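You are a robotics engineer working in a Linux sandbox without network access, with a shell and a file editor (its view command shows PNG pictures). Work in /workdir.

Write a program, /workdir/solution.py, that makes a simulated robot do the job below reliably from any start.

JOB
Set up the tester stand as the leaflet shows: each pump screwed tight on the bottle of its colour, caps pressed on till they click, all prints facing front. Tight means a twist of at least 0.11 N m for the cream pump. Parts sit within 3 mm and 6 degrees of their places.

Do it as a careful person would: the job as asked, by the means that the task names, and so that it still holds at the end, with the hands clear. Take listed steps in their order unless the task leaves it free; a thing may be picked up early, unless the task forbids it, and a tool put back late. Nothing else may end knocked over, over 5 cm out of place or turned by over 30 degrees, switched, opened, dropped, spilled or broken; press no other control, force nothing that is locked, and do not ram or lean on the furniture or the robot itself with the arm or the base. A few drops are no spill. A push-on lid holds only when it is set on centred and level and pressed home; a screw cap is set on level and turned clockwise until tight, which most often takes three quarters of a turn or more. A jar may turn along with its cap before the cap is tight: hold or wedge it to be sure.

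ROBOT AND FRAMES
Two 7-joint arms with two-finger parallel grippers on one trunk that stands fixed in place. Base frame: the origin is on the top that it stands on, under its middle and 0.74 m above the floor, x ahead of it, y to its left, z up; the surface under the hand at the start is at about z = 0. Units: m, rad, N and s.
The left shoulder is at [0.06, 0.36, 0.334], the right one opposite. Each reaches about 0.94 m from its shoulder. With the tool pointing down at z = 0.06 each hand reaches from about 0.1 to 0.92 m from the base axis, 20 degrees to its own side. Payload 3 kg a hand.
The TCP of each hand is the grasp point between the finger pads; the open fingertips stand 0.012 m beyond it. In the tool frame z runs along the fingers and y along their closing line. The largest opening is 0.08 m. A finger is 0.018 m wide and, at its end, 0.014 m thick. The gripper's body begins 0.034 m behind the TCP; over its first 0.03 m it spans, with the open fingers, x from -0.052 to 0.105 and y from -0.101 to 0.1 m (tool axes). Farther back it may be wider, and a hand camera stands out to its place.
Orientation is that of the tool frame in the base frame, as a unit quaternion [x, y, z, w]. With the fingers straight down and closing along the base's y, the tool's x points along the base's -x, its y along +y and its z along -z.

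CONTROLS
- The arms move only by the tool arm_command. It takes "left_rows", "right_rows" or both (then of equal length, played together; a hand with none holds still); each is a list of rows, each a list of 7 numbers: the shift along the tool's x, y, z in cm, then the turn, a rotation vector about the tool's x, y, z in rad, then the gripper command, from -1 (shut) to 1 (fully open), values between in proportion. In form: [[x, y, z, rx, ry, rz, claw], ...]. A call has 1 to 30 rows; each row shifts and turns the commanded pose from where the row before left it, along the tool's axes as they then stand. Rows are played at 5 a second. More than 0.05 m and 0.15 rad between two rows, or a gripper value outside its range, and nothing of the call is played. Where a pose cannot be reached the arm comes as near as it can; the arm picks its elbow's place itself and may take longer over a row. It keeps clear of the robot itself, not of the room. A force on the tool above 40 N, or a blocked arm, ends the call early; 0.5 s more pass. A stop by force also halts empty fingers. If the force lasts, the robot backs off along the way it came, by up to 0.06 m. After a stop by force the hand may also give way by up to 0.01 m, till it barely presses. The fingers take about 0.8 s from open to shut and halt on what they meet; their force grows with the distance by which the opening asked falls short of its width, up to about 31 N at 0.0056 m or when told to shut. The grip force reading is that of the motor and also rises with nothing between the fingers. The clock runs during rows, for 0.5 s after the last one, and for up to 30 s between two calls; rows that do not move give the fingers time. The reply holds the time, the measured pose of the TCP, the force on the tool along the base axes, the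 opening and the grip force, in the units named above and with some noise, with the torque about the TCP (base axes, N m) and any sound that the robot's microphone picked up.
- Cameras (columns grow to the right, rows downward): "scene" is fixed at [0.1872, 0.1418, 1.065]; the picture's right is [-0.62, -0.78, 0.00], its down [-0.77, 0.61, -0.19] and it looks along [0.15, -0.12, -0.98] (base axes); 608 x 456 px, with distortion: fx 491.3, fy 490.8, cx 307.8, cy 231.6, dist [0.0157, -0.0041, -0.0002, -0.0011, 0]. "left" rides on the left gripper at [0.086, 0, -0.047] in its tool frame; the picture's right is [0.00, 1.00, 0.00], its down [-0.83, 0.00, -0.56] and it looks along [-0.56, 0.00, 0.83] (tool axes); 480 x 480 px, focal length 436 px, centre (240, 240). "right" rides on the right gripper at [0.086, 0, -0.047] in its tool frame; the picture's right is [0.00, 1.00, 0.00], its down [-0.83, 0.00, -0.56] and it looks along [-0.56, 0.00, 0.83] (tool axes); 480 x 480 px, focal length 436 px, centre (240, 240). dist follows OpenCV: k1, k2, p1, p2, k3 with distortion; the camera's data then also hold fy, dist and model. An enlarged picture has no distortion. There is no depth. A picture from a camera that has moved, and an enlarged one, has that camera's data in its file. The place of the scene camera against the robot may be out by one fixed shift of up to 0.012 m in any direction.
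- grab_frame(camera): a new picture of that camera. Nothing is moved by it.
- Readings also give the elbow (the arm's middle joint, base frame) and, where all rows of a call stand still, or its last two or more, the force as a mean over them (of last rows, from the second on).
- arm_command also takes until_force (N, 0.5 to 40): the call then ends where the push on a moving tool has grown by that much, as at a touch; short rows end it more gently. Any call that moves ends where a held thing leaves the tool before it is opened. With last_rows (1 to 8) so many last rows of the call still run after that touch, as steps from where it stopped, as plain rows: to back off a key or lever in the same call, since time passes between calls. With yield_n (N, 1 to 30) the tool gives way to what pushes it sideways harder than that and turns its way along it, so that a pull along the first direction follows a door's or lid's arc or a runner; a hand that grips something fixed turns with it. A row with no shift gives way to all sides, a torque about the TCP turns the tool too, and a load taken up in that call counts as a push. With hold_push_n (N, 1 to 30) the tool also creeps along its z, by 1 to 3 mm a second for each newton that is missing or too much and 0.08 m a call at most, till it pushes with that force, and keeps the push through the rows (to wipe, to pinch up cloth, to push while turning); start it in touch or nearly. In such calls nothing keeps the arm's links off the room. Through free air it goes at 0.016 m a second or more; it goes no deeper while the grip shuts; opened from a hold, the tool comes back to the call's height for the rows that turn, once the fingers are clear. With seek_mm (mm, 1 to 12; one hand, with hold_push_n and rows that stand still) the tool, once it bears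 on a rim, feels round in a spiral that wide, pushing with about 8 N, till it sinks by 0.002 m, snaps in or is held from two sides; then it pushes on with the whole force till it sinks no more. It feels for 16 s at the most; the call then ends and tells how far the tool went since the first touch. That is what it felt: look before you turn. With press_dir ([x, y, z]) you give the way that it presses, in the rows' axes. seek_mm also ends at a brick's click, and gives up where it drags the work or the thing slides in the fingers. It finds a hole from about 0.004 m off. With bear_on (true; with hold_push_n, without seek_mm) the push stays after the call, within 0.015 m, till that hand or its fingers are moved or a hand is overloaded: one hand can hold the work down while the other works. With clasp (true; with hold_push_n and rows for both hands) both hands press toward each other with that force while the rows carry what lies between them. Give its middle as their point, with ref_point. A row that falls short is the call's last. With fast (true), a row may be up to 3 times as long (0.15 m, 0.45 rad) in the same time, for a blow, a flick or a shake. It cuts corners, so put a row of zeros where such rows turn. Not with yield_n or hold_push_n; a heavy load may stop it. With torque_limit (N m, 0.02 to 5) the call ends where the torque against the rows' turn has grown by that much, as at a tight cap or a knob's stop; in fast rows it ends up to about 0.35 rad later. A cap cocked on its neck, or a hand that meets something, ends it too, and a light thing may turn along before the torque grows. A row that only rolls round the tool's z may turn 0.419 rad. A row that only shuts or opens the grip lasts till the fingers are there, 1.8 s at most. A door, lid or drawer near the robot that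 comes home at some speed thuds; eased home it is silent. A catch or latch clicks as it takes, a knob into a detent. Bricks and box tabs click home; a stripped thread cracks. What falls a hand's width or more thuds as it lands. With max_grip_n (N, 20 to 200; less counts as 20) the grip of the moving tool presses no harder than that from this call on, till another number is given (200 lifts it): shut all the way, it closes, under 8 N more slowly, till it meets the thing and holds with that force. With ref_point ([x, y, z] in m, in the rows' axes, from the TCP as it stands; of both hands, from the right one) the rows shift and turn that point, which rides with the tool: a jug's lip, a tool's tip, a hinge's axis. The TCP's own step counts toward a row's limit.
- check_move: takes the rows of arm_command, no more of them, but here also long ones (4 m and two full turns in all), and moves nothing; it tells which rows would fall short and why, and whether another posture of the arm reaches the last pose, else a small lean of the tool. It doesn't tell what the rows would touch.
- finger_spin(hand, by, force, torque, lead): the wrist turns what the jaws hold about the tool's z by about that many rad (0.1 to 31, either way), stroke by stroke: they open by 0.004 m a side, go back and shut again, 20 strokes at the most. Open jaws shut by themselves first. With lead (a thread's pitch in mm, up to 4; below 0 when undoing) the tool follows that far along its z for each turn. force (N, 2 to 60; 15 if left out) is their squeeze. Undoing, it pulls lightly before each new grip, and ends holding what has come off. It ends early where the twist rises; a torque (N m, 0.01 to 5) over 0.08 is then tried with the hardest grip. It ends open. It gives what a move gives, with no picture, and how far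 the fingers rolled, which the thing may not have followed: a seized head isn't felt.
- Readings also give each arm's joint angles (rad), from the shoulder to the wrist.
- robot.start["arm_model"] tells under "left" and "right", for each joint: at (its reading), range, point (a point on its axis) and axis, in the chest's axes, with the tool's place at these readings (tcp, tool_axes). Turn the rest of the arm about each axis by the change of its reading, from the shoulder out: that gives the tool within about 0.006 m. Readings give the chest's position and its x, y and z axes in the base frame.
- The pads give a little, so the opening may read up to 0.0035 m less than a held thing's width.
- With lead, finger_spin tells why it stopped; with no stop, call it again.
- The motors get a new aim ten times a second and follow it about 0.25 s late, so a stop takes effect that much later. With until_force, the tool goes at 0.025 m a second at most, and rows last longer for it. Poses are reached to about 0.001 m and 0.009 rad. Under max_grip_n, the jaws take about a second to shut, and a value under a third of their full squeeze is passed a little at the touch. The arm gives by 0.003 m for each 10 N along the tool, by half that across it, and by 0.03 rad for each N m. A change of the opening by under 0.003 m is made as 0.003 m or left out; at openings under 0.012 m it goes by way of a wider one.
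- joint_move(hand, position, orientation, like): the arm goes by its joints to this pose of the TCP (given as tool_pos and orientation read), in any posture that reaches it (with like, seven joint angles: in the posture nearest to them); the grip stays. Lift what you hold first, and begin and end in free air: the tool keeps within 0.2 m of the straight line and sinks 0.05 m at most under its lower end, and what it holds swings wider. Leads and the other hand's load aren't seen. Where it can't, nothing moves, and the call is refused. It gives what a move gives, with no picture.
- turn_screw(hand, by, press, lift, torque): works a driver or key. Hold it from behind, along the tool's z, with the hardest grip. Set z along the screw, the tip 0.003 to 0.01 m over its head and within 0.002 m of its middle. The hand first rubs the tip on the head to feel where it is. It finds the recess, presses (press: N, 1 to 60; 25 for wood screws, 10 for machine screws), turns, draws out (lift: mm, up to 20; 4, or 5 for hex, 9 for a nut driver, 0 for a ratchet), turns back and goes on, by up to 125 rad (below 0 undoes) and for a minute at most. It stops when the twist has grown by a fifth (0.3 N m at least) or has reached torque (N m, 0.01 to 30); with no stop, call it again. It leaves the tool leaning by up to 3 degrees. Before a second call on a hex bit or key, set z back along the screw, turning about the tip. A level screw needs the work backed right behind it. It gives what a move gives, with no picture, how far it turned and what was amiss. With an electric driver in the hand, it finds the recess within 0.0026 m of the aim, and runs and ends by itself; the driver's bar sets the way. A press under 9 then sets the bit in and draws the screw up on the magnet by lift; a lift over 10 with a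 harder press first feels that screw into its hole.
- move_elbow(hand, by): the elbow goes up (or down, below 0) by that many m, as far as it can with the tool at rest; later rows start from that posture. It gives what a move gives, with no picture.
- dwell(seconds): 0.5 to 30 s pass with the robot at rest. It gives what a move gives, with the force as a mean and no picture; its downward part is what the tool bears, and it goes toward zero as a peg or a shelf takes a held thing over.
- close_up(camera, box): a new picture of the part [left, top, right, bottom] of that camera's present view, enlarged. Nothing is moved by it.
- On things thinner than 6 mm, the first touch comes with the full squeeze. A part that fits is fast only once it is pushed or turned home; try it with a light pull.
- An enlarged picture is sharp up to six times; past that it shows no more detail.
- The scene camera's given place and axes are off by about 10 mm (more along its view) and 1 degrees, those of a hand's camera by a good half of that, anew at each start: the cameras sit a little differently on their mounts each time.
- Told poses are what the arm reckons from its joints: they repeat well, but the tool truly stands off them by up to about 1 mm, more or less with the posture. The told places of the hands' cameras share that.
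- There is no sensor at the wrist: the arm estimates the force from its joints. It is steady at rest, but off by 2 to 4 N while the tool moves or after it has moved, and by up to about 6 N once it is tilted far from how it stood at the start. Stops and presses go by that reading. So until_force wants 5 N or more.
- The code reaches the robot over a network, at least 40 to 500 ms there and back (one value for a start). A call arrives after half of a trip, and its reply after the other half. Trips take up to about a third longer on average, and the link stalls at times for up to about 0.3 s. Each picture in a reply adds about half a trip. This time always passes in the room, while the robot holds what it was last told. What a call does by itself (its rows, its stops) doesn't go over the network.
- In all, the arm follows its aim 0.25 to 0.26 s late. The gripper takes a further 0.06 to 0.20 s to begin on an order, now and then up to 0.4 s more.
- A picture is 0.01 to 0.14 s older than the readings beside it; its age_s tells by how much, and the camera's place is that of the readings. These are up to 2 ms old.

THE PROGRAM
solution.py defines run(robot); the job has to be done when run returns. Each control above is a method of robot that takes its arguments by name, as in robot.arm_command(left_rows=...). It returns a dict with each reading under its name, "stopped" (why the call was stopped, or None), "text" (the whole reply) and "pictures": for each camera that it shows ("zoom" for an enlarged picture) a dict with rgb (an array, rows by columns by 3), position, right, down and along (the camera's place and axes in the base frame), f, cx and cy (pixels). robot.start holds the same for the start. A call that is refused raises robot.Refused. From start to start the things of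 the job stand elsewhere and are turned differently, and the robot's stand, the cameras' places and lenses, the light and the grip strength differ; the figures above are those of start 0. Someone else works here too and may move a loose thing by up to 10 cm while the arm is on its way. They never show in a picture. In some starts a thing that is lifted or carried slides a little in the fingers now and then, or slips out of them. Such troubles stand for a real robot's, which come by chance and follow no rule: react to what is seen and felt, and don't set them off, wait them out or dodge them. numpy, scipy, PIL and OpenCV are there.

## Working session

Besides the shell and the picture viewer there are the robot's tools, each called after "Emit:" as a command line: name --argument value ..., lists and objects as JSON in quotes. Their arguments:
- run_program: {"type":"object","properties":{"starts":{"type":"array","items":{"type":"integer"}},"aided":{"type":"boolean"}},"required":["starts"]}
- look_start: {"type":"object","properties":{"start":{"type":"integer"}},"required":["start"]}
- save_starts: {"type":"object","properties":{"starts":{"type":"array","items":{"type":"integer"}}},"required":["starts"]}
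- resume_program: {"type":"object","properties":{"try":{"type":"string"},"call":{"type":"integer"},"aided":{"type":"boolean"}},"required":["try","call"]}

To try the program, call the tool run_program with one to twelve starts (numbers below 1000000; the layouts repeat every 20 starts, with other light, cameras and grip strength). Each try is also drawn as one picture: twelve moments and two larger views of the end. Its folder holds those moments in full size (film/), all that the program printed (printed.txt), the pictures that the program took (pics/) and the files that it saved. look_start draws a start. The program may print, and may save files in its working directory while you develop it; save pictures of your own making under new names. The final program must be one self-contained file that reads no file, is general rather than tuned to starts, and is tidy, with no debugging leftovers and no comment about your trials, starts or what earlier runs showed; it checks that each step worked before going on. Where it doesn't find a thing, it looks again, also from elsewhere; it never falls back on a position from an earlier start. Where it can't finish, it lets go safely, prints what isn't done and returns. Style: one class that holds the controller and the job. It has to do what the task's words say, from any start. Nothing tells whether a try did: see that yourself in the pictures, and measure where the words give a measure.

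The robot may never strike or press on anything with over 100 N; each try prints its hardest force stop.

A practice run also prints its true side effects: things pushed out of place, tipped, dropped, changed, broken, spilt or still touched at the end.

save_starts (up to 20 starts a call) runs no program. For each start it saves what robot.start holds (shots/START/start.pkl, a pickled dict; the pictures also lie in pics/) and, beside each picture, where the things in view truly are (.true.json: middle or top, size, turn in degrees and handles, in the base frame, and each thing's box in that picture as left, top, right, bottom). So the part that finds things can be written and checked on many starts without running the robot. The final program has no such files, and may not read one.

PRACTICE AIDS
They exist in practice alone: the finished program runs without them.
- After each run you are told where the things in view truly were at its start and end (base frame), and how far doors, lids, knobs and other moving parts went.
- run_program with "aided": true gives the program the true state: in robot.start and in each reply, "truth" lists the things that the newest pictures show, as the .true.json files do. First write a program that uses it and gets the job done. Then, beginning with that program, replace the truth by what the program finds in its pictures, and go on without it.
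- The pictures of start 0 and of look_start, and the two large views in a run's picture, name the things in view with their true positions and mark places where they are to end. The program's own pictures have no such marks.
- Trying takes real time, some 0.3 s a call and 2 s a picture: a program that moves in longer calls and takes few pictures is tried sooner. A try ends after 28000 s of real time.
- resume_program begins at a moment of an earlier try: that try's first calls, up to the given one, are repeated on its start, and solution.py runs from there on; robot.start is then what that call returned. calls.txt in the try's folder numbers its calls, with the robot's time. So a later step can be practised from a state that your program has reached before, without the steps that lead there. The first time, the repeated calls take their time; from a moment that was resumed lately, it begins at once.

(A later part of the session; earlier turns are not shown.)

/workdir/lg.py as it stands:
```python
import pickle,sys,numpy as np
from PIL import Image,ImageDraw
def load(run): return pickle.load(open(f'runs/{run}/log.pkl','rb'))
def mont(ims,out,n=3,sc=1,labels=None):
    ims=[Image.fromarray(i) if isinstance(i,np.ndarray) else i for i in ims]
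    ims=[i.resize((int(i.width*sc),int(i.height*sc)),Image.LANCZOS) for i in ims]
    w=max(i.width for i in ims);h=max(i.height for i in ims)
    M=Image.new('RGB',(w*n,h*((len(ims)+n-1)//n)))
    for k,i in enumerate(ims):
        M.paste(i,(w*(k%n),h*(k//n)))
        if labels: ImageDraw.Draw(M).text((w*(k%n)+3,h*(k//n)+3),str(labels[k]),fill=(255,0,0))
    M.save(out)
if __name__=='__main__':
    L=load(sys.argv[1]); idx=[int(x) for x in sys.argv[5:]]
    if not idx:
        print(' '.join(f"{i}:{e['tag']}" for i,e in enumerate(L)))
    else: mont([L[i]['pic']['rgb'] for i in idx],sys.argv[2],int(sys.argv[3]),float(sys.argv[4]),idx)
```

View /workdir/pics/a.png

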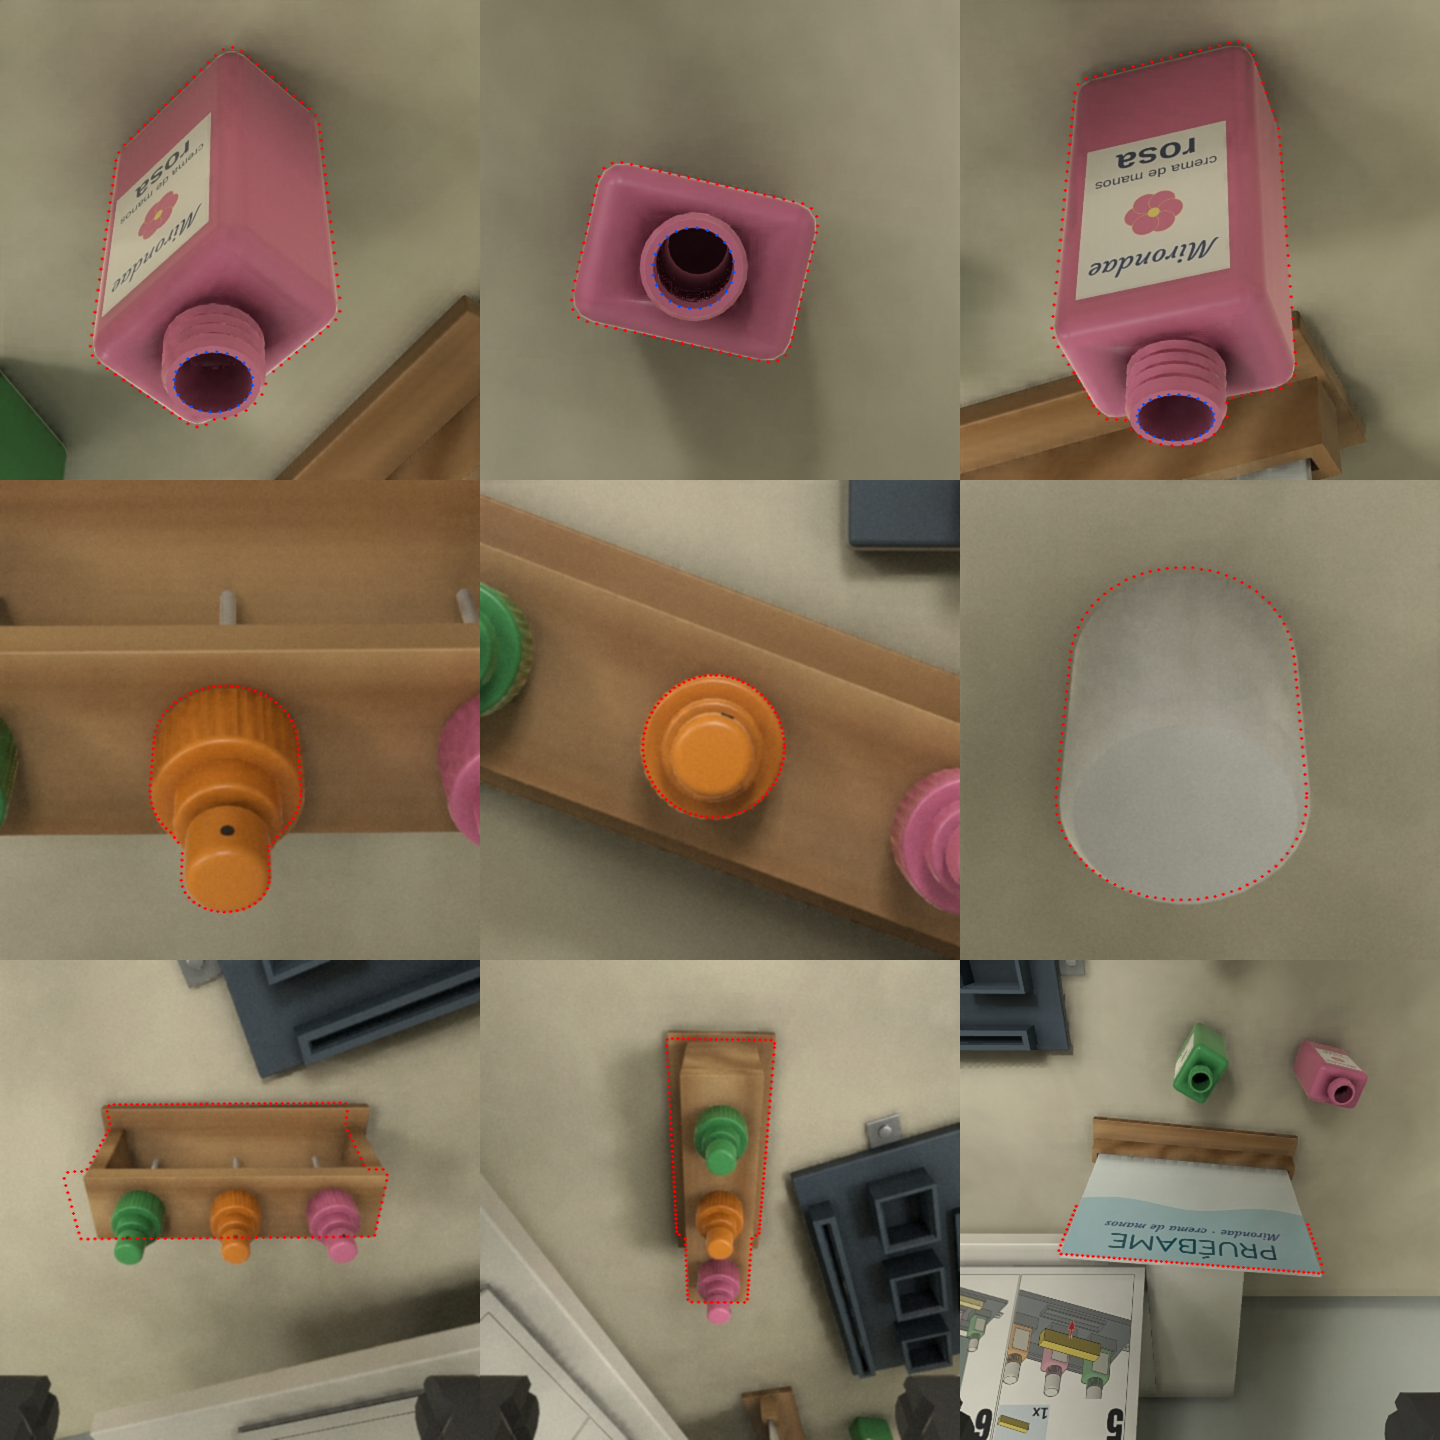

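```bash
cd /workdir && ls -la . src && cat src/10_head.py
```

```text
.:
total 100
drwxr-xr-x  7 agent agent 4096 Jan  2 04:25 .
drwxr-xr-x 22 root  root  4096 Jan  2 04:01 ..
-rw-r--r--  1 agent agent 2381 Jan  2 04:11 base_dev.py
-rw-r--r--  1 agent agent 1626 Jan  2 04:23 col.py
-rw-r--r--  1 agent agent  424 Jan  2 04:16 fit0.npy
-rw-r--r--  1 agent agent 3087 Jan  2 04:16 fitstand.py
-rw-r--r--  1 agent agent 2494 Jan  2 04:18 kin_dev.py
-rw-r--r--  1 agent agent  892 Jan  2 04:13 lg.py
-rw-r--r--  1 agent agent 2538 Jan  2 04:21 meas.py
-rw-r--r--  1 agent agent  407 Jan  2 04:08 mont.py
drwxr-xr-x  2 agent agent 4096 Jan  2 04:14 pics
-rw-r--r--  1 agent agent 1112 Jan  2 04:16 room.py
drwxr-xr-x  6 agent agent 4096 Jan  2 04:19 runs
drwxr-xr-x 22 agent agent 4096 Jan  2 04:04 shots
-rw-r--r--  1 agent agent 8289 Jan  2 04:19 solution.py
drwxr-xr-x  2 agent agent 4096 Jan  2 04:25 src
drwxr-xr-x  3 agent agent 4096 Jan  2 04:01 start0
-rw-r--r--  1 agent agent 1029 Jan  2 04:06 survey.py
-rw-r--r--  1 agent agent 5430 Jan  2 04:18 t.py
-rw-r--r--  1 agent agent 1749 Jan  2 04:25 t_models.py
-rw-r--r--  1 agent agent 3175 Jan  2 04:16 vis.py

src:
total 32
drwxr-xr-x 2 agent agent  4096 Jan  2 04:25 .
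drwxr-xr-x 7 agent agent  4096 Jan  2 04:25 ..
-rw-r--r-- 1 agent agent  5877 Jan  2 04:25 10_head.py
-rw-r--r-- 1 agent agent 14372 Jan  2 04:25 30_vision.py
"""Sets up the hand-cream tester stand in the order of its leaflet.

Every part is found in the hand cameras by fitting a model of its shape, and is
measured again in the fingers before it is set in. Poses are 4 x 4 matrices in
the base frame. A part's own frame has its origin under its middle, z up and
its print toward -y; the stand's frame has y toward the wall.
"""
from itertools import product
from types import SimpleNamespace as Record

import cv2
import numpy as np
from scipy.sparse.csgraph import dijkstra
from scipy.spatial.distance import cdist
from scipy.spatial.transform import Rotation

HANDS = ("left", "right")
COLOURS = ("green", "pink", "orange")  # from the left, as the leaflet shows them
MM = 0.001
DEGREE = np.pi / 180


def frame(place=(0, 0, 0), turn=(0, 0, 0)):
    """A pose from a place and a rotation vector."""
    pose = np.eye(4)
    pose[:3, :3] = Rotation.from_rotvec(turn).as_matrix()
    pose[:3, 3] = place
    return pose


def shift(x=0.0, y=0.0, z=0.0):
    return frame((x, y, z))


def spin(x=0.0, y=0.0, z=0.0):
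    return frame(turn=(x, y, z))


def inverse(pose):
    return np.linalg.inv(pose)


def apply(pose, points):
    return points @ np.swapaxes(pose[..., :3, :3], -1, -2) + pose[..., None, :3, 3]


def turn_of(pose):
    return Rotation.from_matrix(pose[..., :3, :3]).as_rotvec()


def yaw_of(pose):
    return np.arctan2(pose[1, 0], pose[0, 0])


def tilt_of(pose):
    return np.arccos(np.clip(pose[2, 2], -1, 1))


def length(vectors):
    return np.linalg.norm(vectors, axis=-1)


def unit(vectors):
    return vectors / (length(vectors)[..., None] + 1e-12)


def ramp(value, low, high):
    return np.clip((value - low) / (high - low), 0, 1)


def grid(xs, ys, zs, radius=0.0):
    """Balls (x, y, z, radius) on a grid; mm in, m out."""
    return np.array([(*point, radius) for point in product(xs, ys, zs)], float) * MM


def box(half_x, half_y, low, high, x=0.0, y=0.0):
    """The two far corners of a box; mm in, m out."""
    return np.array([(x - half_x, y - half_y, low), (x + half_x, y + half_y, high)]) * MM


def rounded(corners, radius):
    """Points whose hull is the box with its edges rounded by radius (mm)."""
    ways = unit(np.array([w for w in product((0, 0.5, 1), repeat=3) if max(w) == 1]))
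    middle, half = corners.mean(0), (corners[1] - corners[0]) / 2 - radius * MM
    return np.concatenate([middle + np.array(sign) * (half + ways * radius * MM)
                           for sign in product((-1, 1), repeat=3)])


def circle(radius, z, count=32):
    angle = np.linspace(0, 2 * np.pi, count, endpoint=False)
    return np.stack([radius * np.cos(angle), radius * np.sin(angle), np.full(count, z)], 1) * MM


def drum(radius, low, high, bevel=0.0):
    """Points whose hull is an upright cylinder with a bevelled top (mm)."""
    return np.concatenate([circle(radius, low), circle(radius, high - bevel),
                           circle(radius - bevel, high)])


def rim(corners):
    """The top edge of a box, as a loop of points."""
    (x0, y0, _), (x1, y1, z) = corners
    return np.array([(x0, y0, z), (x1, y0, z), (x1, y1, z), (x0, y1, z)])


def strokes(loop, facing, step=5, closed=True):
    """Rows of (point, direction, facing) along a line of points; step in mm."""
    rows = []
    for start, end in zip(loop, np.roll(loop, -1, 0) if closed else loop[1:]):
        count = max(1, int(length(end - start) / (step * MM)))
        parts = (np.arange(count) + 1) / (count + 1)
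        rows += [(start + (end - start) * part, unit(end - start), facing) for part in parts]
    return np.array(rows)


def shape(hulls, boxes, lines=(), rests=(np.eye(4),), turns=1, floor=-1.0):
    """A part's model: convex pieces for its outline, boxes for clearance and
    hiding, lines that show on it, the ways it can rest, and how many yaws to try."""
    points = np.concatenate(hulls)
    return Record(hulls=hulls, boxes=np.array(boxes), rests=rests, turns=turns, floor=floor,
                  lines=np.concatenate(lines) if lines else np.zeros((0, 3, 3)),
                  middle=(points.min(0) + points.max(0)) / 2,
                  size=length(points.max(0) - points.min(0)))


def stand_shape():
    wells = [(x, 0, 24.5, 18.5, 27.6, 21.6, 36) for x in (-85, 0, 85)]
    wells += [(0, -54, 62, 12, 64.6, 14.6, 20), (0, 60, 102, 3.8, 106.6, 8.4, 34)]
    plate = box(135, 75, 0, 12)
    hulls, boxes, lines = [rounded(plate, 2)], [plate], []
    for x, y, in_x, in_y, out_x, out_y, top in wells:
        outer = box(out_x, out_y, 12, top, x, y)
        hulls.append(rounded(outer, 0))
        lines += [strokes(rim(outer), UP, 7), strokes(rim(box(in_x, in_y, 12, top, x, y)), UP, 7)]
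        for side in (-1, 1):
            boxes.append(box((out_x - in_x) / 2, out_y, 0, top, x + side * (out_x + in_x) / 2, y))
            boxes.append(box(out_x, (out_y - in_y) / 2, 0, top, x, y + side * (out_y + in_y) / 2))
    return shape(hulls, boxes, lines, turns=24)


UP, FRONT = np.array([0.0, 0, 1]), np.array([0.0, -1, 0])
QUARTER = np.pi / 2
RACK = [box(80, 35, 0, 8), box(90, 22, 66, 74), box(5, 22, 8, 66, -75), box(5, 22, 8, 66, 75)]
SHAPES = {
    "stand": stand_shape(),
    "rack": shape([rounded(part, 1) for part in RACK], RACK, turns=12),
    "bottle": shape([rounded(box(22, 16, 0, 82), 4), drum(10, 82, 95, 0.8)],
                    [box(22, 16, 0, 82), box(10, 10, 82, 95)],
                    [strokes(circle(7.5, 95, 24), UP)], turns=12),
    "pump": shape([drum(14, 0, 16, 1), drum(10.5, 16, 23, 1), drum(7.5, 23, 40, 1.2)],
                  [box(14, 14, 0, 16), box(9, 9, 16, 40), box(2, 2, -60, 0)]),
    "cap": shape([drum(13.5, 0, 29, 1.3)], [box(13.5, 13.5, 0, 29)]),
    "block": shape([rounded(box(60, 10, 0, 26), 1)], [box(60, 10, 0, 26)], turns=18),
    "card": shape([rounded(box(100, 2, 110, 180), 0)], [box(100, 2, 0, 180)], turns=24, floor=0.12),
}
```

```bash
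cd /workdir && cat src/30_vision.py && cat t_models.py
```

```text
    # Pictures

    def view_of(self, picture, camera):
        """A picture with its camera's data, in colours relative to the table's."""
        rgb = cv2.GaussianBlur(np.asarray(picture["rgb"], np.float32), (0, 0), 0.6)
        told = shift(*picture["position"])
        told[:3, :3] = Rotation.from_matrix(
            np.array([picture["right"], picture["down"], picture["along"]]).T).as_matrix()
        return Record(camera=camera, told=told, raw=rgb, masks={}, robot=None,
                      focal=np.array([picture["f"], picture.get("fy", picture["f"])]),
                      centre=np.array([picture["cx"], picture["cy"]]) - 0.5,
                      lens=np.array(picture.get("dist", np.zeros(5)), float),
                      size=np.array(rgb.shape[1::-1]))

    def eye(self, view):
        return view.told @ self.mount[view.camera]

    def project(self, view, points):
        """Pixels and depths of points of the base frame."""
        eye = self.eye(view)
        seen = (points - eye[:3, 3]) @ eye[:3, :3]
        flat = seen[..., :2] / np.maximum(seen[..., 2:], 0.01)
        square = np.minimum((flat ** 2).sum(-1, keepdims=True), 1.0)
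        flat = flat * (1 + square * (view.lens[0] + square * view.lens[1]))
        return flat * view.focal + view.centre, seen[..., 2]

    def point_at(self, view, pixels, height):
        """Where the rays through these pixels meet a level plane."""
        eye = self.eye(view)
        flat = (np.asarray(pixels, float) - view.centre) / view.focal
        flat = flat / (1 + view.lens[0] * (flat ** 2).sum(-1, keepdims=True))
        rays = np.concatenate([flat, np.ones_like(flat[..., :1])], -1) @ eye[:3, :3].T
        return eye[:3, 3] + rays * (height - eye[2, 3]) / np.minimum(rays[..., 2:], -0.05)

    @staticmethod
    def sample(image, pixels):
        if not len(pixels):
            return np.zeros(pixels.shape[:-1] + image.shape[2:])
        places = pixels.reshape(len(pixels), -1, 2).astype(np.float32)
        values = cv2.remap(image, places, None, cv2.INTER_LINEAR, borderMode=cv2.BORDER_REPLICATE)
        return values.reshape(pixels.shape[:-1] + image.shape[2:])

    @staticmethod
    def chroma(rgb):
        """Redness, yellowness and brightness."""
        red, green, blue = np.moveaxis(rgb, -1, 0)
        total = red + green + blue
        scale = 1.5 / (total + 0.2)
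        return (red - green) * scale, ((red + green) / 2 - blue) * 1.15 * scale, total / 3

    def balance(self, views):
        """Learns the colour that the table has in a camera: the commonest warm one."""
        rgb = np.concatenate([view.raw[::4, ::4].reshape(-1, 3) for view in views])
        red, yellow, bright = self.chroma(rgb / 150)
        warm = (bright > 0.45) & (bright < 1.55) & (yellow > 0.05)
        counts, reds, yellows = np.histogram2d(
            red[warm], yellow[warm], [np.arange(-0.1, 0.2, 0.004), np.arange(0, 0.32, 0.004)])
        counts = cv2.GaussianBlur(counts, (0, 0), 2)
        peaks = np.argwhere((counts == cv2.dilate(counts, np.ones((7, 7))))
                            & (counts > 0.3 * counts.max()))
        row, column = peaks[peaks[:, 1].argmax()]
        table = warm & (np.hypot(red - reds[row] - 0.002, yellow - yellows[column] - 0.002) < 0.02)
        self.table_colour[views[0].camera] = np.median(rgb[table], 0)
        for view in views:
            view.masks = {}

    def mask(self, view, colour):
        """How much each pixel has this colour, from 0 to 1."""
        if not view.masks:
            view.image = view.raw / self.table_colour[view.camera].astype(np.float32)
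            view.masks["chroma"] = self.chroma(cv2.GaussianBlur(view.image, (0, 0), 0.8))
        if colour not in view.masks:
            red, yellow, bright = view.masks["chroma"]
            warmth, across = 0.55 * red + 0.83 * yellow, red - 0.68 * yellow
            tests = {
                "green": lambda: ramp(-red, 0.08, 0.2) * ramp(yellow, -0.1, -0.05),
                "pink": lambda: ramp(across, 0.07, 0.18) * ramp(red, 0.04, 0.1),
                "orange": lambda: ramp(warmth, 0.3, 0.42) * ramp(red, 0.12, 0.18),
                "yellow": lambda: ramp(-across, 0.025, 0.07) * ramp(red, -0.05, -0.02),
                "wood": lambda: (ramp(warmth, 0.08, 0.16) * ramp(-warmth, -0.42, -0.34)
                                 * ramp(-abs(across), -0.07, -0.04)),
                "teal": lambda: (ramp(-red, 0.045, 0.075) * ramp(-yellow, 0.06, 0.1)
                                 * ramp(bright, 0.4, 0.5)),
                "white": lambda: (ramp(-yellow, 0.02, 0.05) * ramp(-abs(red + 0.015), -0.05, -0.035)
                                  * ramp(bright, 0.4, 0.55)),
                "slate": lambda: ramp(-yellow, 0.04, 0.09) * ramp(-bright, -0.85, -0.65),
            }
            view.masks[colour] = tests[colour]().astype(np.float32)
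        return view.masks[colour]

    # Fitting models to pictures

    @staticmethod
    def behind(eye, points, boxes, grow):
        """Which points have one of the boxes between them and the eye."""
        way = eye - points
        way = np.where(abs(way) < 1e-9, 1e-9, way)[:, None]
        near = (boxes[:, 0] - grow - points[:, None]) / way
        far = (boxes[:, 1] + grow - points[:, None]) / way
        enter, leave = np.minimum(near, far).max(-1), np.maximum(near, far).min(-1)
        return ((enter < leave) & (leave > 0) & (enter < 1)).any(1)

    def visible(self, view, points, thing):
        """Which points lie in the picture, not hidden by the robot or by other things."""
        pixels, depth = self.project(view, points)
        shown = (depth > 0.03) & ((pixels > 4) & (pixels < view.size - 5)).all(1)
        if view.robot is not None:
            column, row = np.clip(pixels, 0, view.size - 1).astype(int).T
            shown &= view.robot[row, column] > depth - 0.012
        eye = self.eye(view)[:3, 3]
        for other in self.things.values():
            if other is not thing and other.pose is not None and shown.any():
                local = apply(inverse(other.pose), np.vstack([eye, points]))
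                lifted = local[1:] + unit(local[0] - local[1:]) * 0.004
                shown &= ~self.behind(local[0], lifted, other.shape.boxes, 0.0007)
        return shown

    def outline(self, view, thing, pose):
        """Visible points on a thing's outline, with outward normals in the picture."""
        points, normals, polygons = [], [], []
        for hull in thing.shape.hulls:
            pixels, depth = self.project(view, apply(pose, hull))
            if depth.min() < 0.015:
                return np.zeros((0, 3)), np.zeros((0, 2))
            ring = cv2.convexHull(pixels.astype(np.float32), returnPoints=False)[:, 0]
            ring = np.append(ring, ring[0])
            sides = np.diff(pixels[ring], axis=0)
            outward = unit(sides[:, ::-1] * [1, -1])
            arc = np.append(0, np.cumsum(length(sides) + 1e-6))
            step = max(3.0, thing.shape.size / 50 * view.focal[0] / depth.mean())
            where = np.interp(np.arange(step / 2, arc[-1], step), arc, np.arange(len(arc)))
            side = where.astype(int)
            points.append(hull[ring[side]] + (where - side)[:, None]
                          * (hull[ring[side + 1]] - hull[ring[side]]))
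            normals.append(outward[side])
            polygons.append((outward, (outward * pixels[ring[:-1]]).sum(1)))
        owner = np.repeat(np.arange(len(points)), [len(part) for part in points])
        points, normals = np.concatenate(points), np.concatenate(normals)
        keep = points[:, 2] > thing.shape.floor
        points = apply(pose, points)
        pixels = self.project(view, points)[0] + normals
        for index, (outward, offset) in enumerate(polygons):
            keep &= (owner == index) | ((pixels @ outward.T - offset).max(1) > 1)
        keep &= self.visible(view, points, thing)
        return points[keep], normals[keep]

    def inner_lines(self, view, thing, pose):
        """Visible points on the lines within a thing's outline, with their normals."""
        points, ways, facing = np.moveaxis(thing.shape.lines, 1, 0)
        eye = apply(inverse(pose), self.eye(view)[None, :3, 3])[0]
        keep = (unit(eye - points) * facing).sum(1) > 0.2
        keep &= ~self.behind(eye, points, thing.shape.boxes, -0.0003)
        ahead, points = apply(pose, points + ways * MM), apply(pose, points)
        keep &= self.visible(view, points, thing)
        along = self.project(view, ahead[keep])[0] - self.project(view, points[keep])[0]
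        return points[keep], unit(along[:, ::-1] * [1, -1])

    def profiles(self, image, pixels, normals, steps):
        """The picture across each edge, averaged a little along it."""
        along = normals[:, None, None, ::-1] * [1, -1] * np.array([-2, 0, 2])[:, None]
        across = normals[:, None, None] * steps[:, None, None]
        return self.sample(image, pixels[:, None, None] + across + along).mean(2)

    def colour_steps(self, mask, pixels, normals, reach):
        """How far outward the colour ends at each point, and how clearly."""
        width = int(np.clip(reach / 3, 2, 6))
        steps = np.arange(-int(reach) - width, int(reach) + width) + 0.5
        total = np.cumsum(np.pad(self.profiles(mask, pixels, normals, steps), ((0, 0), (1, 0))), 1)
        drop = (2 * total[:, width:-width] - total[:, :-2 * width] - total[:, 2 * width:]) / width
        offsets = np.arange(-int(reach), int(reach) + 1)
        best = (drop * np.exp(-0.3 * (offsets / reach) ** 2)).argmax(1)
        return offsets[best], ramp(drop[np.arange(len(best)), best], 0.2, 0.6)

    def sharp_edges(self, image, pixels, normals, reach):
        """The nearest edge at each point to a fraction of a pixel, and how clear it is."""
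        steps = np.arange(-reach - 1, reach + 1.1, 0.5)
        profile = self.profiles(image, pixels, normals, steps)
        slope = length(profile[:, 2:] - profile[:, :-2])
        before, peak, after = slope[:, :-2], slope[:, 1:-1], slope[:, 2:]
        steps = steps[2:-2]
        worth = np.sqrt(peak) * (peak >= before) * (peak >= after) * np.exp(-0.5 * (steps / reach) ** 2)
        best = np.arange(len(worth)), worth.argmax(1)
        bend = np.minimum(before[best] - 2 * peak[best] + after[best], -1e-9)
        offsets = steps[best[1]] + np.clip(0.25 * (before[best] - after[best]) / bend, -0.25, 0.25)
        return offsets, ramp(peak[best], 0.008, 0.03) * (worth[best] > 0)

    def edge_errors(self, view, thing, pose, reach):
        """Model points, how they move the picture's edges, and how far off they are (m).
        A reach of 0 asks for the sharp edges close by."""
        points, normals = self.outline(view, thing, pose)
        mask = self.mask(view, thing.colour)
        if not reach:
            points, normals = map(np.concatenate, zip((points, normals),
                                                      self.inner_lines(view, thing, pose)))
        if len(points) < 6:
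            return None
        pixels, depth = self.project(view, points)
        pixel = depth / view.focal[0]
        if reach:
            offsets, clear = self.colour_steps(mask, pixels, normals, max(3, reach / pixel.mean()))
            spread = np.maximum(pixel, reach / 3)
        else:
            offsets, clear = self.sharp_edges(view.image, pixels, normals,
                                              np.clip(round(0.0008 / pixel.mean()), 2, 4))
            spread = np.hypot(0.4 * pixel, 0.00015)
        inward = -(normals * (pixels - view.centre) / view.focal).sum(1)
        return points, np.column_stack([normals, inward]), offsets * pixel, spread, clear

    def fit(self, thing, views, pose, freedom, reaches=(), axes=None, calibrate=False):
        """Moves a pose till the model lies on the pictures' edges. freedom tells how far
        it may shift and turn (m, rad) in the given axes. With calibrate, the camera's
        place on its mount is fitted as well."""
        axes = np.eye(3) if axes is None else axes
        camera = views[0].camera
        moved = np.zeros(12)
        stiffness = 1 / np.append(freedom, np.repeat([0.01, 0.015], 3) if calibrate
                                  else np.full(6, 1e-7)) ** 2
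        for reach in reaches:
            pivot = apply(pose, thing.shape.middle[None])[0]
            rows = []
            for view in views:
                found = self.edge_errors(view, thing, pose, reach)
                if found is None:
                    continue
                points, push, error, spread, clear = found
                eye = self.eye(view)
                way, seen = push @ eye[:3, :3].T, (points - eye[:3, 3]) @ eye[:3, :3]
                rows.append(np.column_stack([
                    way @ axes, np.cross(points - pivot, way) @ axes, -push, -np.cross(seen, push),
                    error, spread, clear * min(1, 60 / len(points))]))
            if not rows:
                break
            rows = np.concatenate(rows)
            slopes, (error, spread, clear) = rows[:, :12], rows[:, 12:].T
            step = np.zeros(12)
            for looseness in (4, 2, 1.5, 1.5, 1.5):
                weight = clear / (spread ** 2 + ((error - slopes @ step) / looseness) ** 2)
                step = np.linalg.solve((slopes.T * weight) @ slopes + np.diag(stiffness),
                                       (slopes.T * weight) @ error - stiffness * moved)
            moved += step
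            pose = frame(pivot + axes @ step[:3], axes @ step[3:6]) @ shift(*-pivot) @ pose
            if calibrate:
                self.mount[camera] = self.mount[camera] @ frame(step[6:9], step[9:])
        return pose

    def support(self, thing, views, pose, slack=0.002):
        """The share of the outline where the thing's colour ends, and how many points show."""
        total = count = 0
        for view in views:
            points, normals = self.outline(view, thing, pose)
            if len(points):
                pixels, depth = self.project(view, points)
                step = normals * np.maximum(2.0, slack * view.focal[0] / depth)[:, None]
                mask = self.mask(view, thing.colour)
                total += (self.sample(mask, pixels - step) - self.sample(mask, pixels + step)).sum()
                count += len(points)
        return total / max(count, 1), count
import lg,json
exec(open('src/10_head.py').read()+'\nclass J:\n'+open('src/30_vision.py').read())
np.set_printoptions(precision=4,suppress=True)
x=np.load('fit0.npy'); j=J(); j.mount={'left':frame(x[3:6],x[6:9]),'right':frame(x[9:12],x[12:15])}; j.table_colour={}; j.things={}
L4=lg.load('004_start0');L5=lg.load('005_start0')
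def V(L,i): return j.view_of(L[i]['pic'],L[i]['cam'])
j.balance([V(L4,i) for i in (1,2,3,15)]); j.balance([V(L4,i) for i in (44,45,30,38)]); print(j.table_colour)
def show(v,th,pose,sc=2,crop=None):
    im=cv2.resize(np.clip(v.raw,0,255).astype(np.uint8),None,fx=sc,fy=sc,interpolation=cv2.INTER_CUBIC)
    for P,col in((j.outline(v,th,pose)[0],(255,0,0)),(j.inner_lines(v,th,pose)[0],(0,80,255))):
        for u in (j.project(v,P)[0]+.5)*sc-.5: cv2.circle(im,(int(u[0]*16),int(u[1]*16)),14,col,-1,cv2.LINE_AA,4)
    return im
def P(x,y,z,yaw): return frame((x,y,z),(0,0,yaw*DEGREE))
FLAT=[.02,.02,.0003,1e-4,1e-4,.5]
def do(kind,col,pose,views,free=FLAT):
    th=Record(shape=SHAPES[kind],colour=col,pose=None)
    p=j.fit(th,views,pose,free,(.006,.003,0,0,0,0)); print(kind,p[:3,3],round(yaw_of(p)/DEGREE,1),j.support(th,views,p))
    return [show(v,th,p,1) for v in views]
if __name__=='__main__':
    a=do('bottle','pink',P(.445,.474,0,-103),[V(L5,i) for i in (4,6,8)])
    b=do('pump','orange',P(.481,-.07,.074,0),[V(L4,i) for i in (31,33,35,37)])
    c=do('cap','white',P(.269,-.129,0,0),[V(L4,i) for i in (39,41,43)])
    d=do('rack','wood',P(.481,-.07,0,-111),[V(L4,i) for i in (30,32,34,36)])
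    e=do('card','teal',P(.547,.353,.008,-96),[V(L5,i) for i in (0,1,2)])
    f=do('block','yellow',P(.153,.182,.0,-5),[V(L4,i) for i in (29,1)])
    lg.mont([a[0],a[1],a[2],b[0],b[3],c[0],d[0],d[2],e[0]],'pics/a.png',3)
```

```bash
cd /workdir && cat kin_dev.py base_dev.py lg.py && cat shots/0/pics/*scene*.true.json | head -60
```

```text
def rot(axis,a):
    a=np.asarray(a,float)[...,None,None]; K=np.cross(np.eye(3),axis)
    return np.eye(3)+np.sin(a)*K+(1-np.cos(a))*(K@K)
def turn(axis,u,v):
    return np.arctan2(np.cross(u,v)@axis,(u*v).sum(-1)-(u@axis)*(v@axis))
def two_turns(a,b,u,v,sign):
    """angles with rot(a,ta) rot(b,tb) u = v for square axes a,b"""
    al,be=v@a,u@b; g=(u*u).sum(-1)-al**2-be**2
    z=al[...,None]*a+be[...,None]*b+(sign*np.sqrt(np.maximum(g,0)))[...,None]*np.cross(a,b)
    return turn(a,z,v),turn(b,u,z),g>=0
def mv(R,v): return np.einsum('...ij,...j->...i',R,v)
class Arm:
    def __init__(s,start,h):
        m=start['arm_model'][h]; c=np.array(start['chest position'])
        s.at=np.array(m['at']); s.lim=np.array(m['range']); s.pt=np.array(m['point'])+c; s.ax=np.array(m['axis']); s.ax/=np.linalg.norm(s.ax,axis=1,keepdims=True)
        s.tcp=np.array(m['tcp'])+c; s.R0=Rot.from_matrix(np.array(m['tool_axes']).T).as_matrix()
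    def frames(s,q):
        q=np.asarray(q,float); R=np.broadcast_to(np.eye(3),q.shape[:-1]+(3,3)); t=np.zeros(q.shape[:-1]+(3,)); out=[]
        for i in range(7):
            Ri=rot(s.ax[i],q[...,i]-s.at[i]); t=t+mv(R,s.pt[i]-Ri@s.pt[i]); R=R@Ri; out.append((R,t))
        return out
    def fk(s,q):
        R,t=s.frames(q)[-1]; return R@s.tcp+t,R@s.R0
    def ik(s,p,Rt,q7=None):
        a,P=s.ax,s.pt
        if q7 is None: q7=np.arange(s.lim[6,0],s.lim[6,1],0.04)
        Rg=Rt@s.R0.T; R7=rot(a[6],s.at[6]-q7); G=Rg@R7; t=mv(Rg,P[6]-R7@P[6]-s.tcp)+p
        w=G@P[4]+t; d2=((w-P[0])**2).sum(-1); u,v=P[4]-P[3],P[0]-P[3]
        c=(u@u+v@v-d2)/(2*np.linalg.norm(u)*np.linalg.norm(v)); out=[]
        t0=turn(a[3],u,v)
        for s4 in(1,-1):
            t4=t0+s4*np.arccos(np.clip(c,-1,1)); R4=rot(a[3],t4)
            A=mv(np.swapaxes(G,-1,-2),P[0]-t)-P[4]; B=mv(np.swapaxes(R4,-1,-2),v)-u
            for s5 in(1,-1):
                t5,t6,ok=two_turns(a[4],a[5],A,B,s5); ok=ok&(np.abs(c)<1)
                M=G@np.swapaxes(R4@rot(a[4],t5)@rot(a[5],t6),-1,-2)
                for s1 in(1,-1):
                    t1,t2,ok2=two_turns(a[0],a[1],np.broadcast_to(a[2],A.shape),M@a[2],s1)
                    N=np.swapaxes(rot(a[0],t1)@rot(a[1],t2),-1,-2)@M; t3=turn(a[2],np.broadcast_to(a[1],A.shape),N@a[1])
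                    q=np.stack([t1,t2,t3,t4,t5,t6,q7-s.at[6]],-1)+s.at; mid=s.lim.mean(1); q=(q-mid+np.pi)%(2*np.pi)-np.pi+mid
                    out.append(q[ok&ok2&(q>s.lim[:,0]).all(1)&(q<s.lim[:,1]).all(1)])
        return np.concatenate(out)
import numpy as np, time, pickle, json
from scipy.spatial.transform import Rotation as Rot
CAM=np.array([0.086,0,-0.047]); ALONG=np.array([-0.5625,0,0.8268])
def Rz(a): return Rot.from_rotvec([0,0,a]).as_matrix()
def Ry(a): return Rot.from_rotvec([0,a,0]).as_matrix()
def Rx(a): return Rot.from_rotvec([a,0,0]).as_matrix()
DOWN=np.diag([-1.,1,-1])
def ori(yaw,pitch=0): return Rz(yaw)@Ry(pitch)@DOWN
class Dev:
    def __init__(s,robot):
        s.r=robot; s.last=robot.start; s.claw={'left':1,'right':1}; s.log=[]; s.n=0
    def pose(s,h): return np.array(s.last[h+'_tool_pos']),Rot.from_quat(s.last[h+'_orientation']).as_matrix()
    def call(s,name,**k):
        r=getattr(s.r,name)(**k); s.n+=1
        if 'left_tool_pos' in r: s.last=r
        return r
    def go(s,h,p,R=None,step=0.045,hold=0,**k):
        p0,R0=s.pose(h); p=np.array(p,float); R=R0 if R is None else R
        rv=Rot.from_matrix(R0.T@R).as_rotvec()
        n=int(max(1,np.ceil(np.linalg.norm(p-p0)/step),np.ceil(np.linalg.norm(rv)/0.14)))
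        rows=[];Rc=R0
        for i in range(n):
            rows.append([*(Rc.T@(p-p0)/n*100),*(rv/n),s.claw[h]]); Rc=Rc@Rot.from_rotvec(rv/n).as_matrix()
        rows+=[[0,0,0,0,0,0,s.claw[h]]]*hold
        rows=[[float(x) for x in r] for r in rows]
        for i in range(0,len(rows),30):
            r=s.call('arm_command',**{h+'_rows':rows[i:i+30]},**k)
            if r['stopped']: print('STOP',r['stopped']); break
        p1,R1=s.pose(h)
        e=np.linalg.norm(p1-p); a=np.linalg.norm(Rot.from_matrix(R1.T@R).as_rotvec())
        if e>0.003 or a>0.02: print('short',h,p.round(3),round(e,4),round(a,3),r['text'][:200].split('\n')[0])
        return r
    def grip(s,h,w,n=1,**k):
        s.claw[h]=float(np.clip(w/0.04-1,-1,1))
        return s.call('arm_command',**{h+'_rows':[[0,0,0,0,0,0,s.claw[h]]]*n},**k)
    def view(s,h,X,yaw,d,pitch=0):
        R=ori(yaw,pitch); p=np.array(X)-R@(ALONG*d+CAM)
        return s.go(h,p,R,hold=1)
    def snap(s,h,tag,box=None):
        r=s.call('grab_frame',camera=h) if box is None else s.call('close_up',camera=h,box=[int(b) for b in box])
        pic=list(r['pictures'].values())[0]
        e=dict(tag=tag,cam=h,n=s.n,pic=pic,truth=r.get('truth'),last={k:v for k,v in s.last.items() if k not in('pictures','text','truth')})
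        s.log.append(e); return r
    def save(s): pickle.dump(s.log,open('log.pkl','wb'))
import pickle,sys,numpy as np
from PIL import Image,ImageDraw
def load(run): return pickle.load(open(f'runs/{run}/log.pkl','rb'))
def mont(ims,out,n=3,sc=1,labels=None):
    ims=[Image.fromarray(i) if isinstance(i,np.ndarray) else i for i in ims]
    ims=[i.resize((int(i.width*sc),int(i.height*sc)),Image.LANCZOS) for i in ims]
    w=max(i.width for i in ims);h=max(i.height for i in ims)
    M=Image.new('RGB',(w*n,h*((len(ims)+n-1)//n)))
    for k,i in enumerate(ims):
        M.paste(i,(w*(k%n),h*(k//n)))
        if labels: ImageDraw.Draw(M).text((w*(k%n)+3,h*(k//n)+3),str(labels[k]),fill=(255,0,0))
    M.save(out)
if __name__=='__main__':
    L=load(sys.argv[1]); idx=[int(x) for x in sys.argv[5:]]
    if not idx:
        print(' '.join(f"{i}:{e['tag']}" for i,e in enumerate(L)))
    else: mont([L[i]['pic']['rgb'] for i in idx],sys.argv[2],int(sys.argv[3]),float(sys.argv[4]),idx)
{"time_s": 0.0, "things": [{"name": "hand cream bottle", "centre": [0.435, 0.359, 0.048], "size": [0.044, 0.032, 0.095], "yaw": -31.0, "tilt": 0, "foot_top_z": [0.0, 0.095], "box": [137, 281, 166, 307]}, {"name": "hand cream bottle", "centre": [0.445, 0.474, 0.048], "size": [0.044, 0.032, 0.095], "yaw": -103.0, "tilt": 0, "foot_top_z": [0.0, 0.095], "box": [95, 315, 122, 338]}, {"name": "hand cream bottle", "centre": [0.31, 0.375, 0.048], "size": [0.044, 0.032, 0.095], "yaw": -45.0, "tilt": 0, "foot_top_z": [0.0, 0.095], "box": [168, 336, 196, 361]}, {"name": "poster card", "centre": [0.547, 0.353, 0.098], "size": [0.2, 0.004, 0.18], "yaw": -96.0, "tilt": 0, "foot_top_z": [0.008, 0.188], "box": [86, 209, 167, 272]}, {"name": "price block", "centre": [0.153, 0.182, 0.013], "size": [0.12, 0.02, 0.026], "yaw":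 -5.0, "tilt": 0, "foot_top_z": [0.0, 0.026], "box": [286, 321, 326, 375]}, {"name": "cream pump", "centre": [0.462, -0.121, 0.064], "size": [0.028, 0.028, 0.1], "yaw": -111.0, "tilt": 0, "foot_top_z": [0.014, 0.114]}, {"name": "dust cap", "centre": [0.177, -0.104, 0.015], "size": [0.027, 0.027, 0.029], "yaw": -109.0, "tilt": 0, "foot_top_z": [0.0, 0.029], "box": [394, 245, 409, 259]}, {"name": "cream pump", "centre": [0.5, -0.018, 0.064], "size": [0.028, 0.028, 0.1], "yaw": -111.0, "tilt": 0, "foot_top_z": [0.014, 0.114], "box": [268, 146, 282, 162]}, {"name": "dust cap", "centre": [0.269, -0.129, 0.015], "size": [0.027, 0.027, 0.029], "yaw": -70.0, "tilt": 0, "foot_top_z": [0.0, 0.029], "box": [376, 205, 390, 220]}, {"name": "cream pump", "centre": [0.481, -0.07, 0.064], "size": [0.028, 0.028, 0.1], "yaw": -111.0, "tilt": 0, "foot_top_z": [0.014, 0.114], "box": [293, 138, 305, 154]}, {"name": "dust cap", "centre": [0.251, -0.294, 0.015], "size": [0.027, 0.027, 0.029], "yaw": -144.0, "tilt": 0, "foot_top_z": [0.0, 0.029], "box": [437, 165, 453, 181]}, {"name": "pump rack", "centre": [0.481, -0.07, 0.037], "size": [0.18, 0.07, 0.074], "yaw": -111.0, "tilt": 0, "foot_top_z": [0.0, 0.074], "box": [258, 138, 339, 185]}, {"name": "leaflet", "centre": [0.684, 0.1, 0.273], "size": [0.42, 0.193, 0.265], "yaw": -90.0, "tilt": 0, "foot_top_z": [0.14, 0.405], "box": [-6, -3, 262, 212]}, {"name": "card rest", "centre": [0.547, 0.353, 0.016], "size": [0.22, 0.06, 0.032], "yaw": -96.0, "tilt": 0, "foot_top_z": [0.0, 0.032], "box": [95, 215, 181, 289]}]}
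```

View /workdir/start0/pics/000_scene.png

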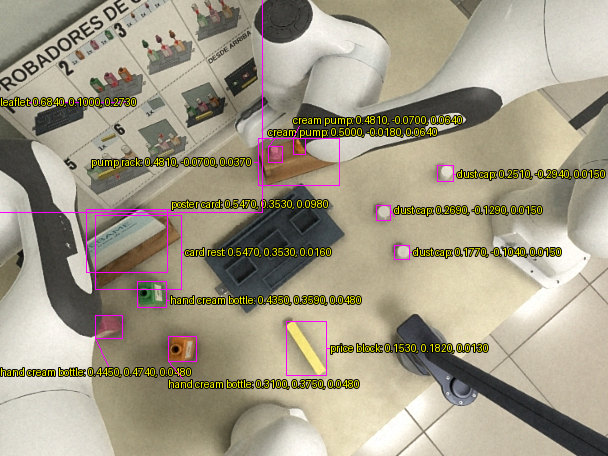

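```bash
cd /workdir && python lg.py 004_start0 pics/a.png 3 1 49 50 2 30 33 39 && python t_models.py && python lg.py 004_start0 pics/b.png 3 1 49 50 2 30 33 39; ls runs/004_start0
```

```text
{'left': array([158.0013, 151.1187, 127.0693], dtype=float32), 'right': array([160.6844, 152.437 , 126.9941], dtype=float32)}
bottle [ 0.4456  0.4741 -0.0003] -102.8 (np.float32(0.910679), 285)
pump [ 0.481  -0.0694  0.0738] 2.1 (np.float32(0.99262714), 382)
cap [ 0.2685 -0.1289 -0.0014] -5.1 (np.float32(0.73222595), 316)
rack [ 0.4794 -0.0741  0.0002] -110.6 (np.float32(0.6711262), 513)
card [0.5428 0.3531 0.0071] -95.8 (np.float32(0.6810618), 205)
block [ 0.1532  0.1818 -0.0001] -5.3 (np.float32(0.9678174), 186)
calls.txt
film
film.png
log.pkl
pics
printed.txt
solution.py
```

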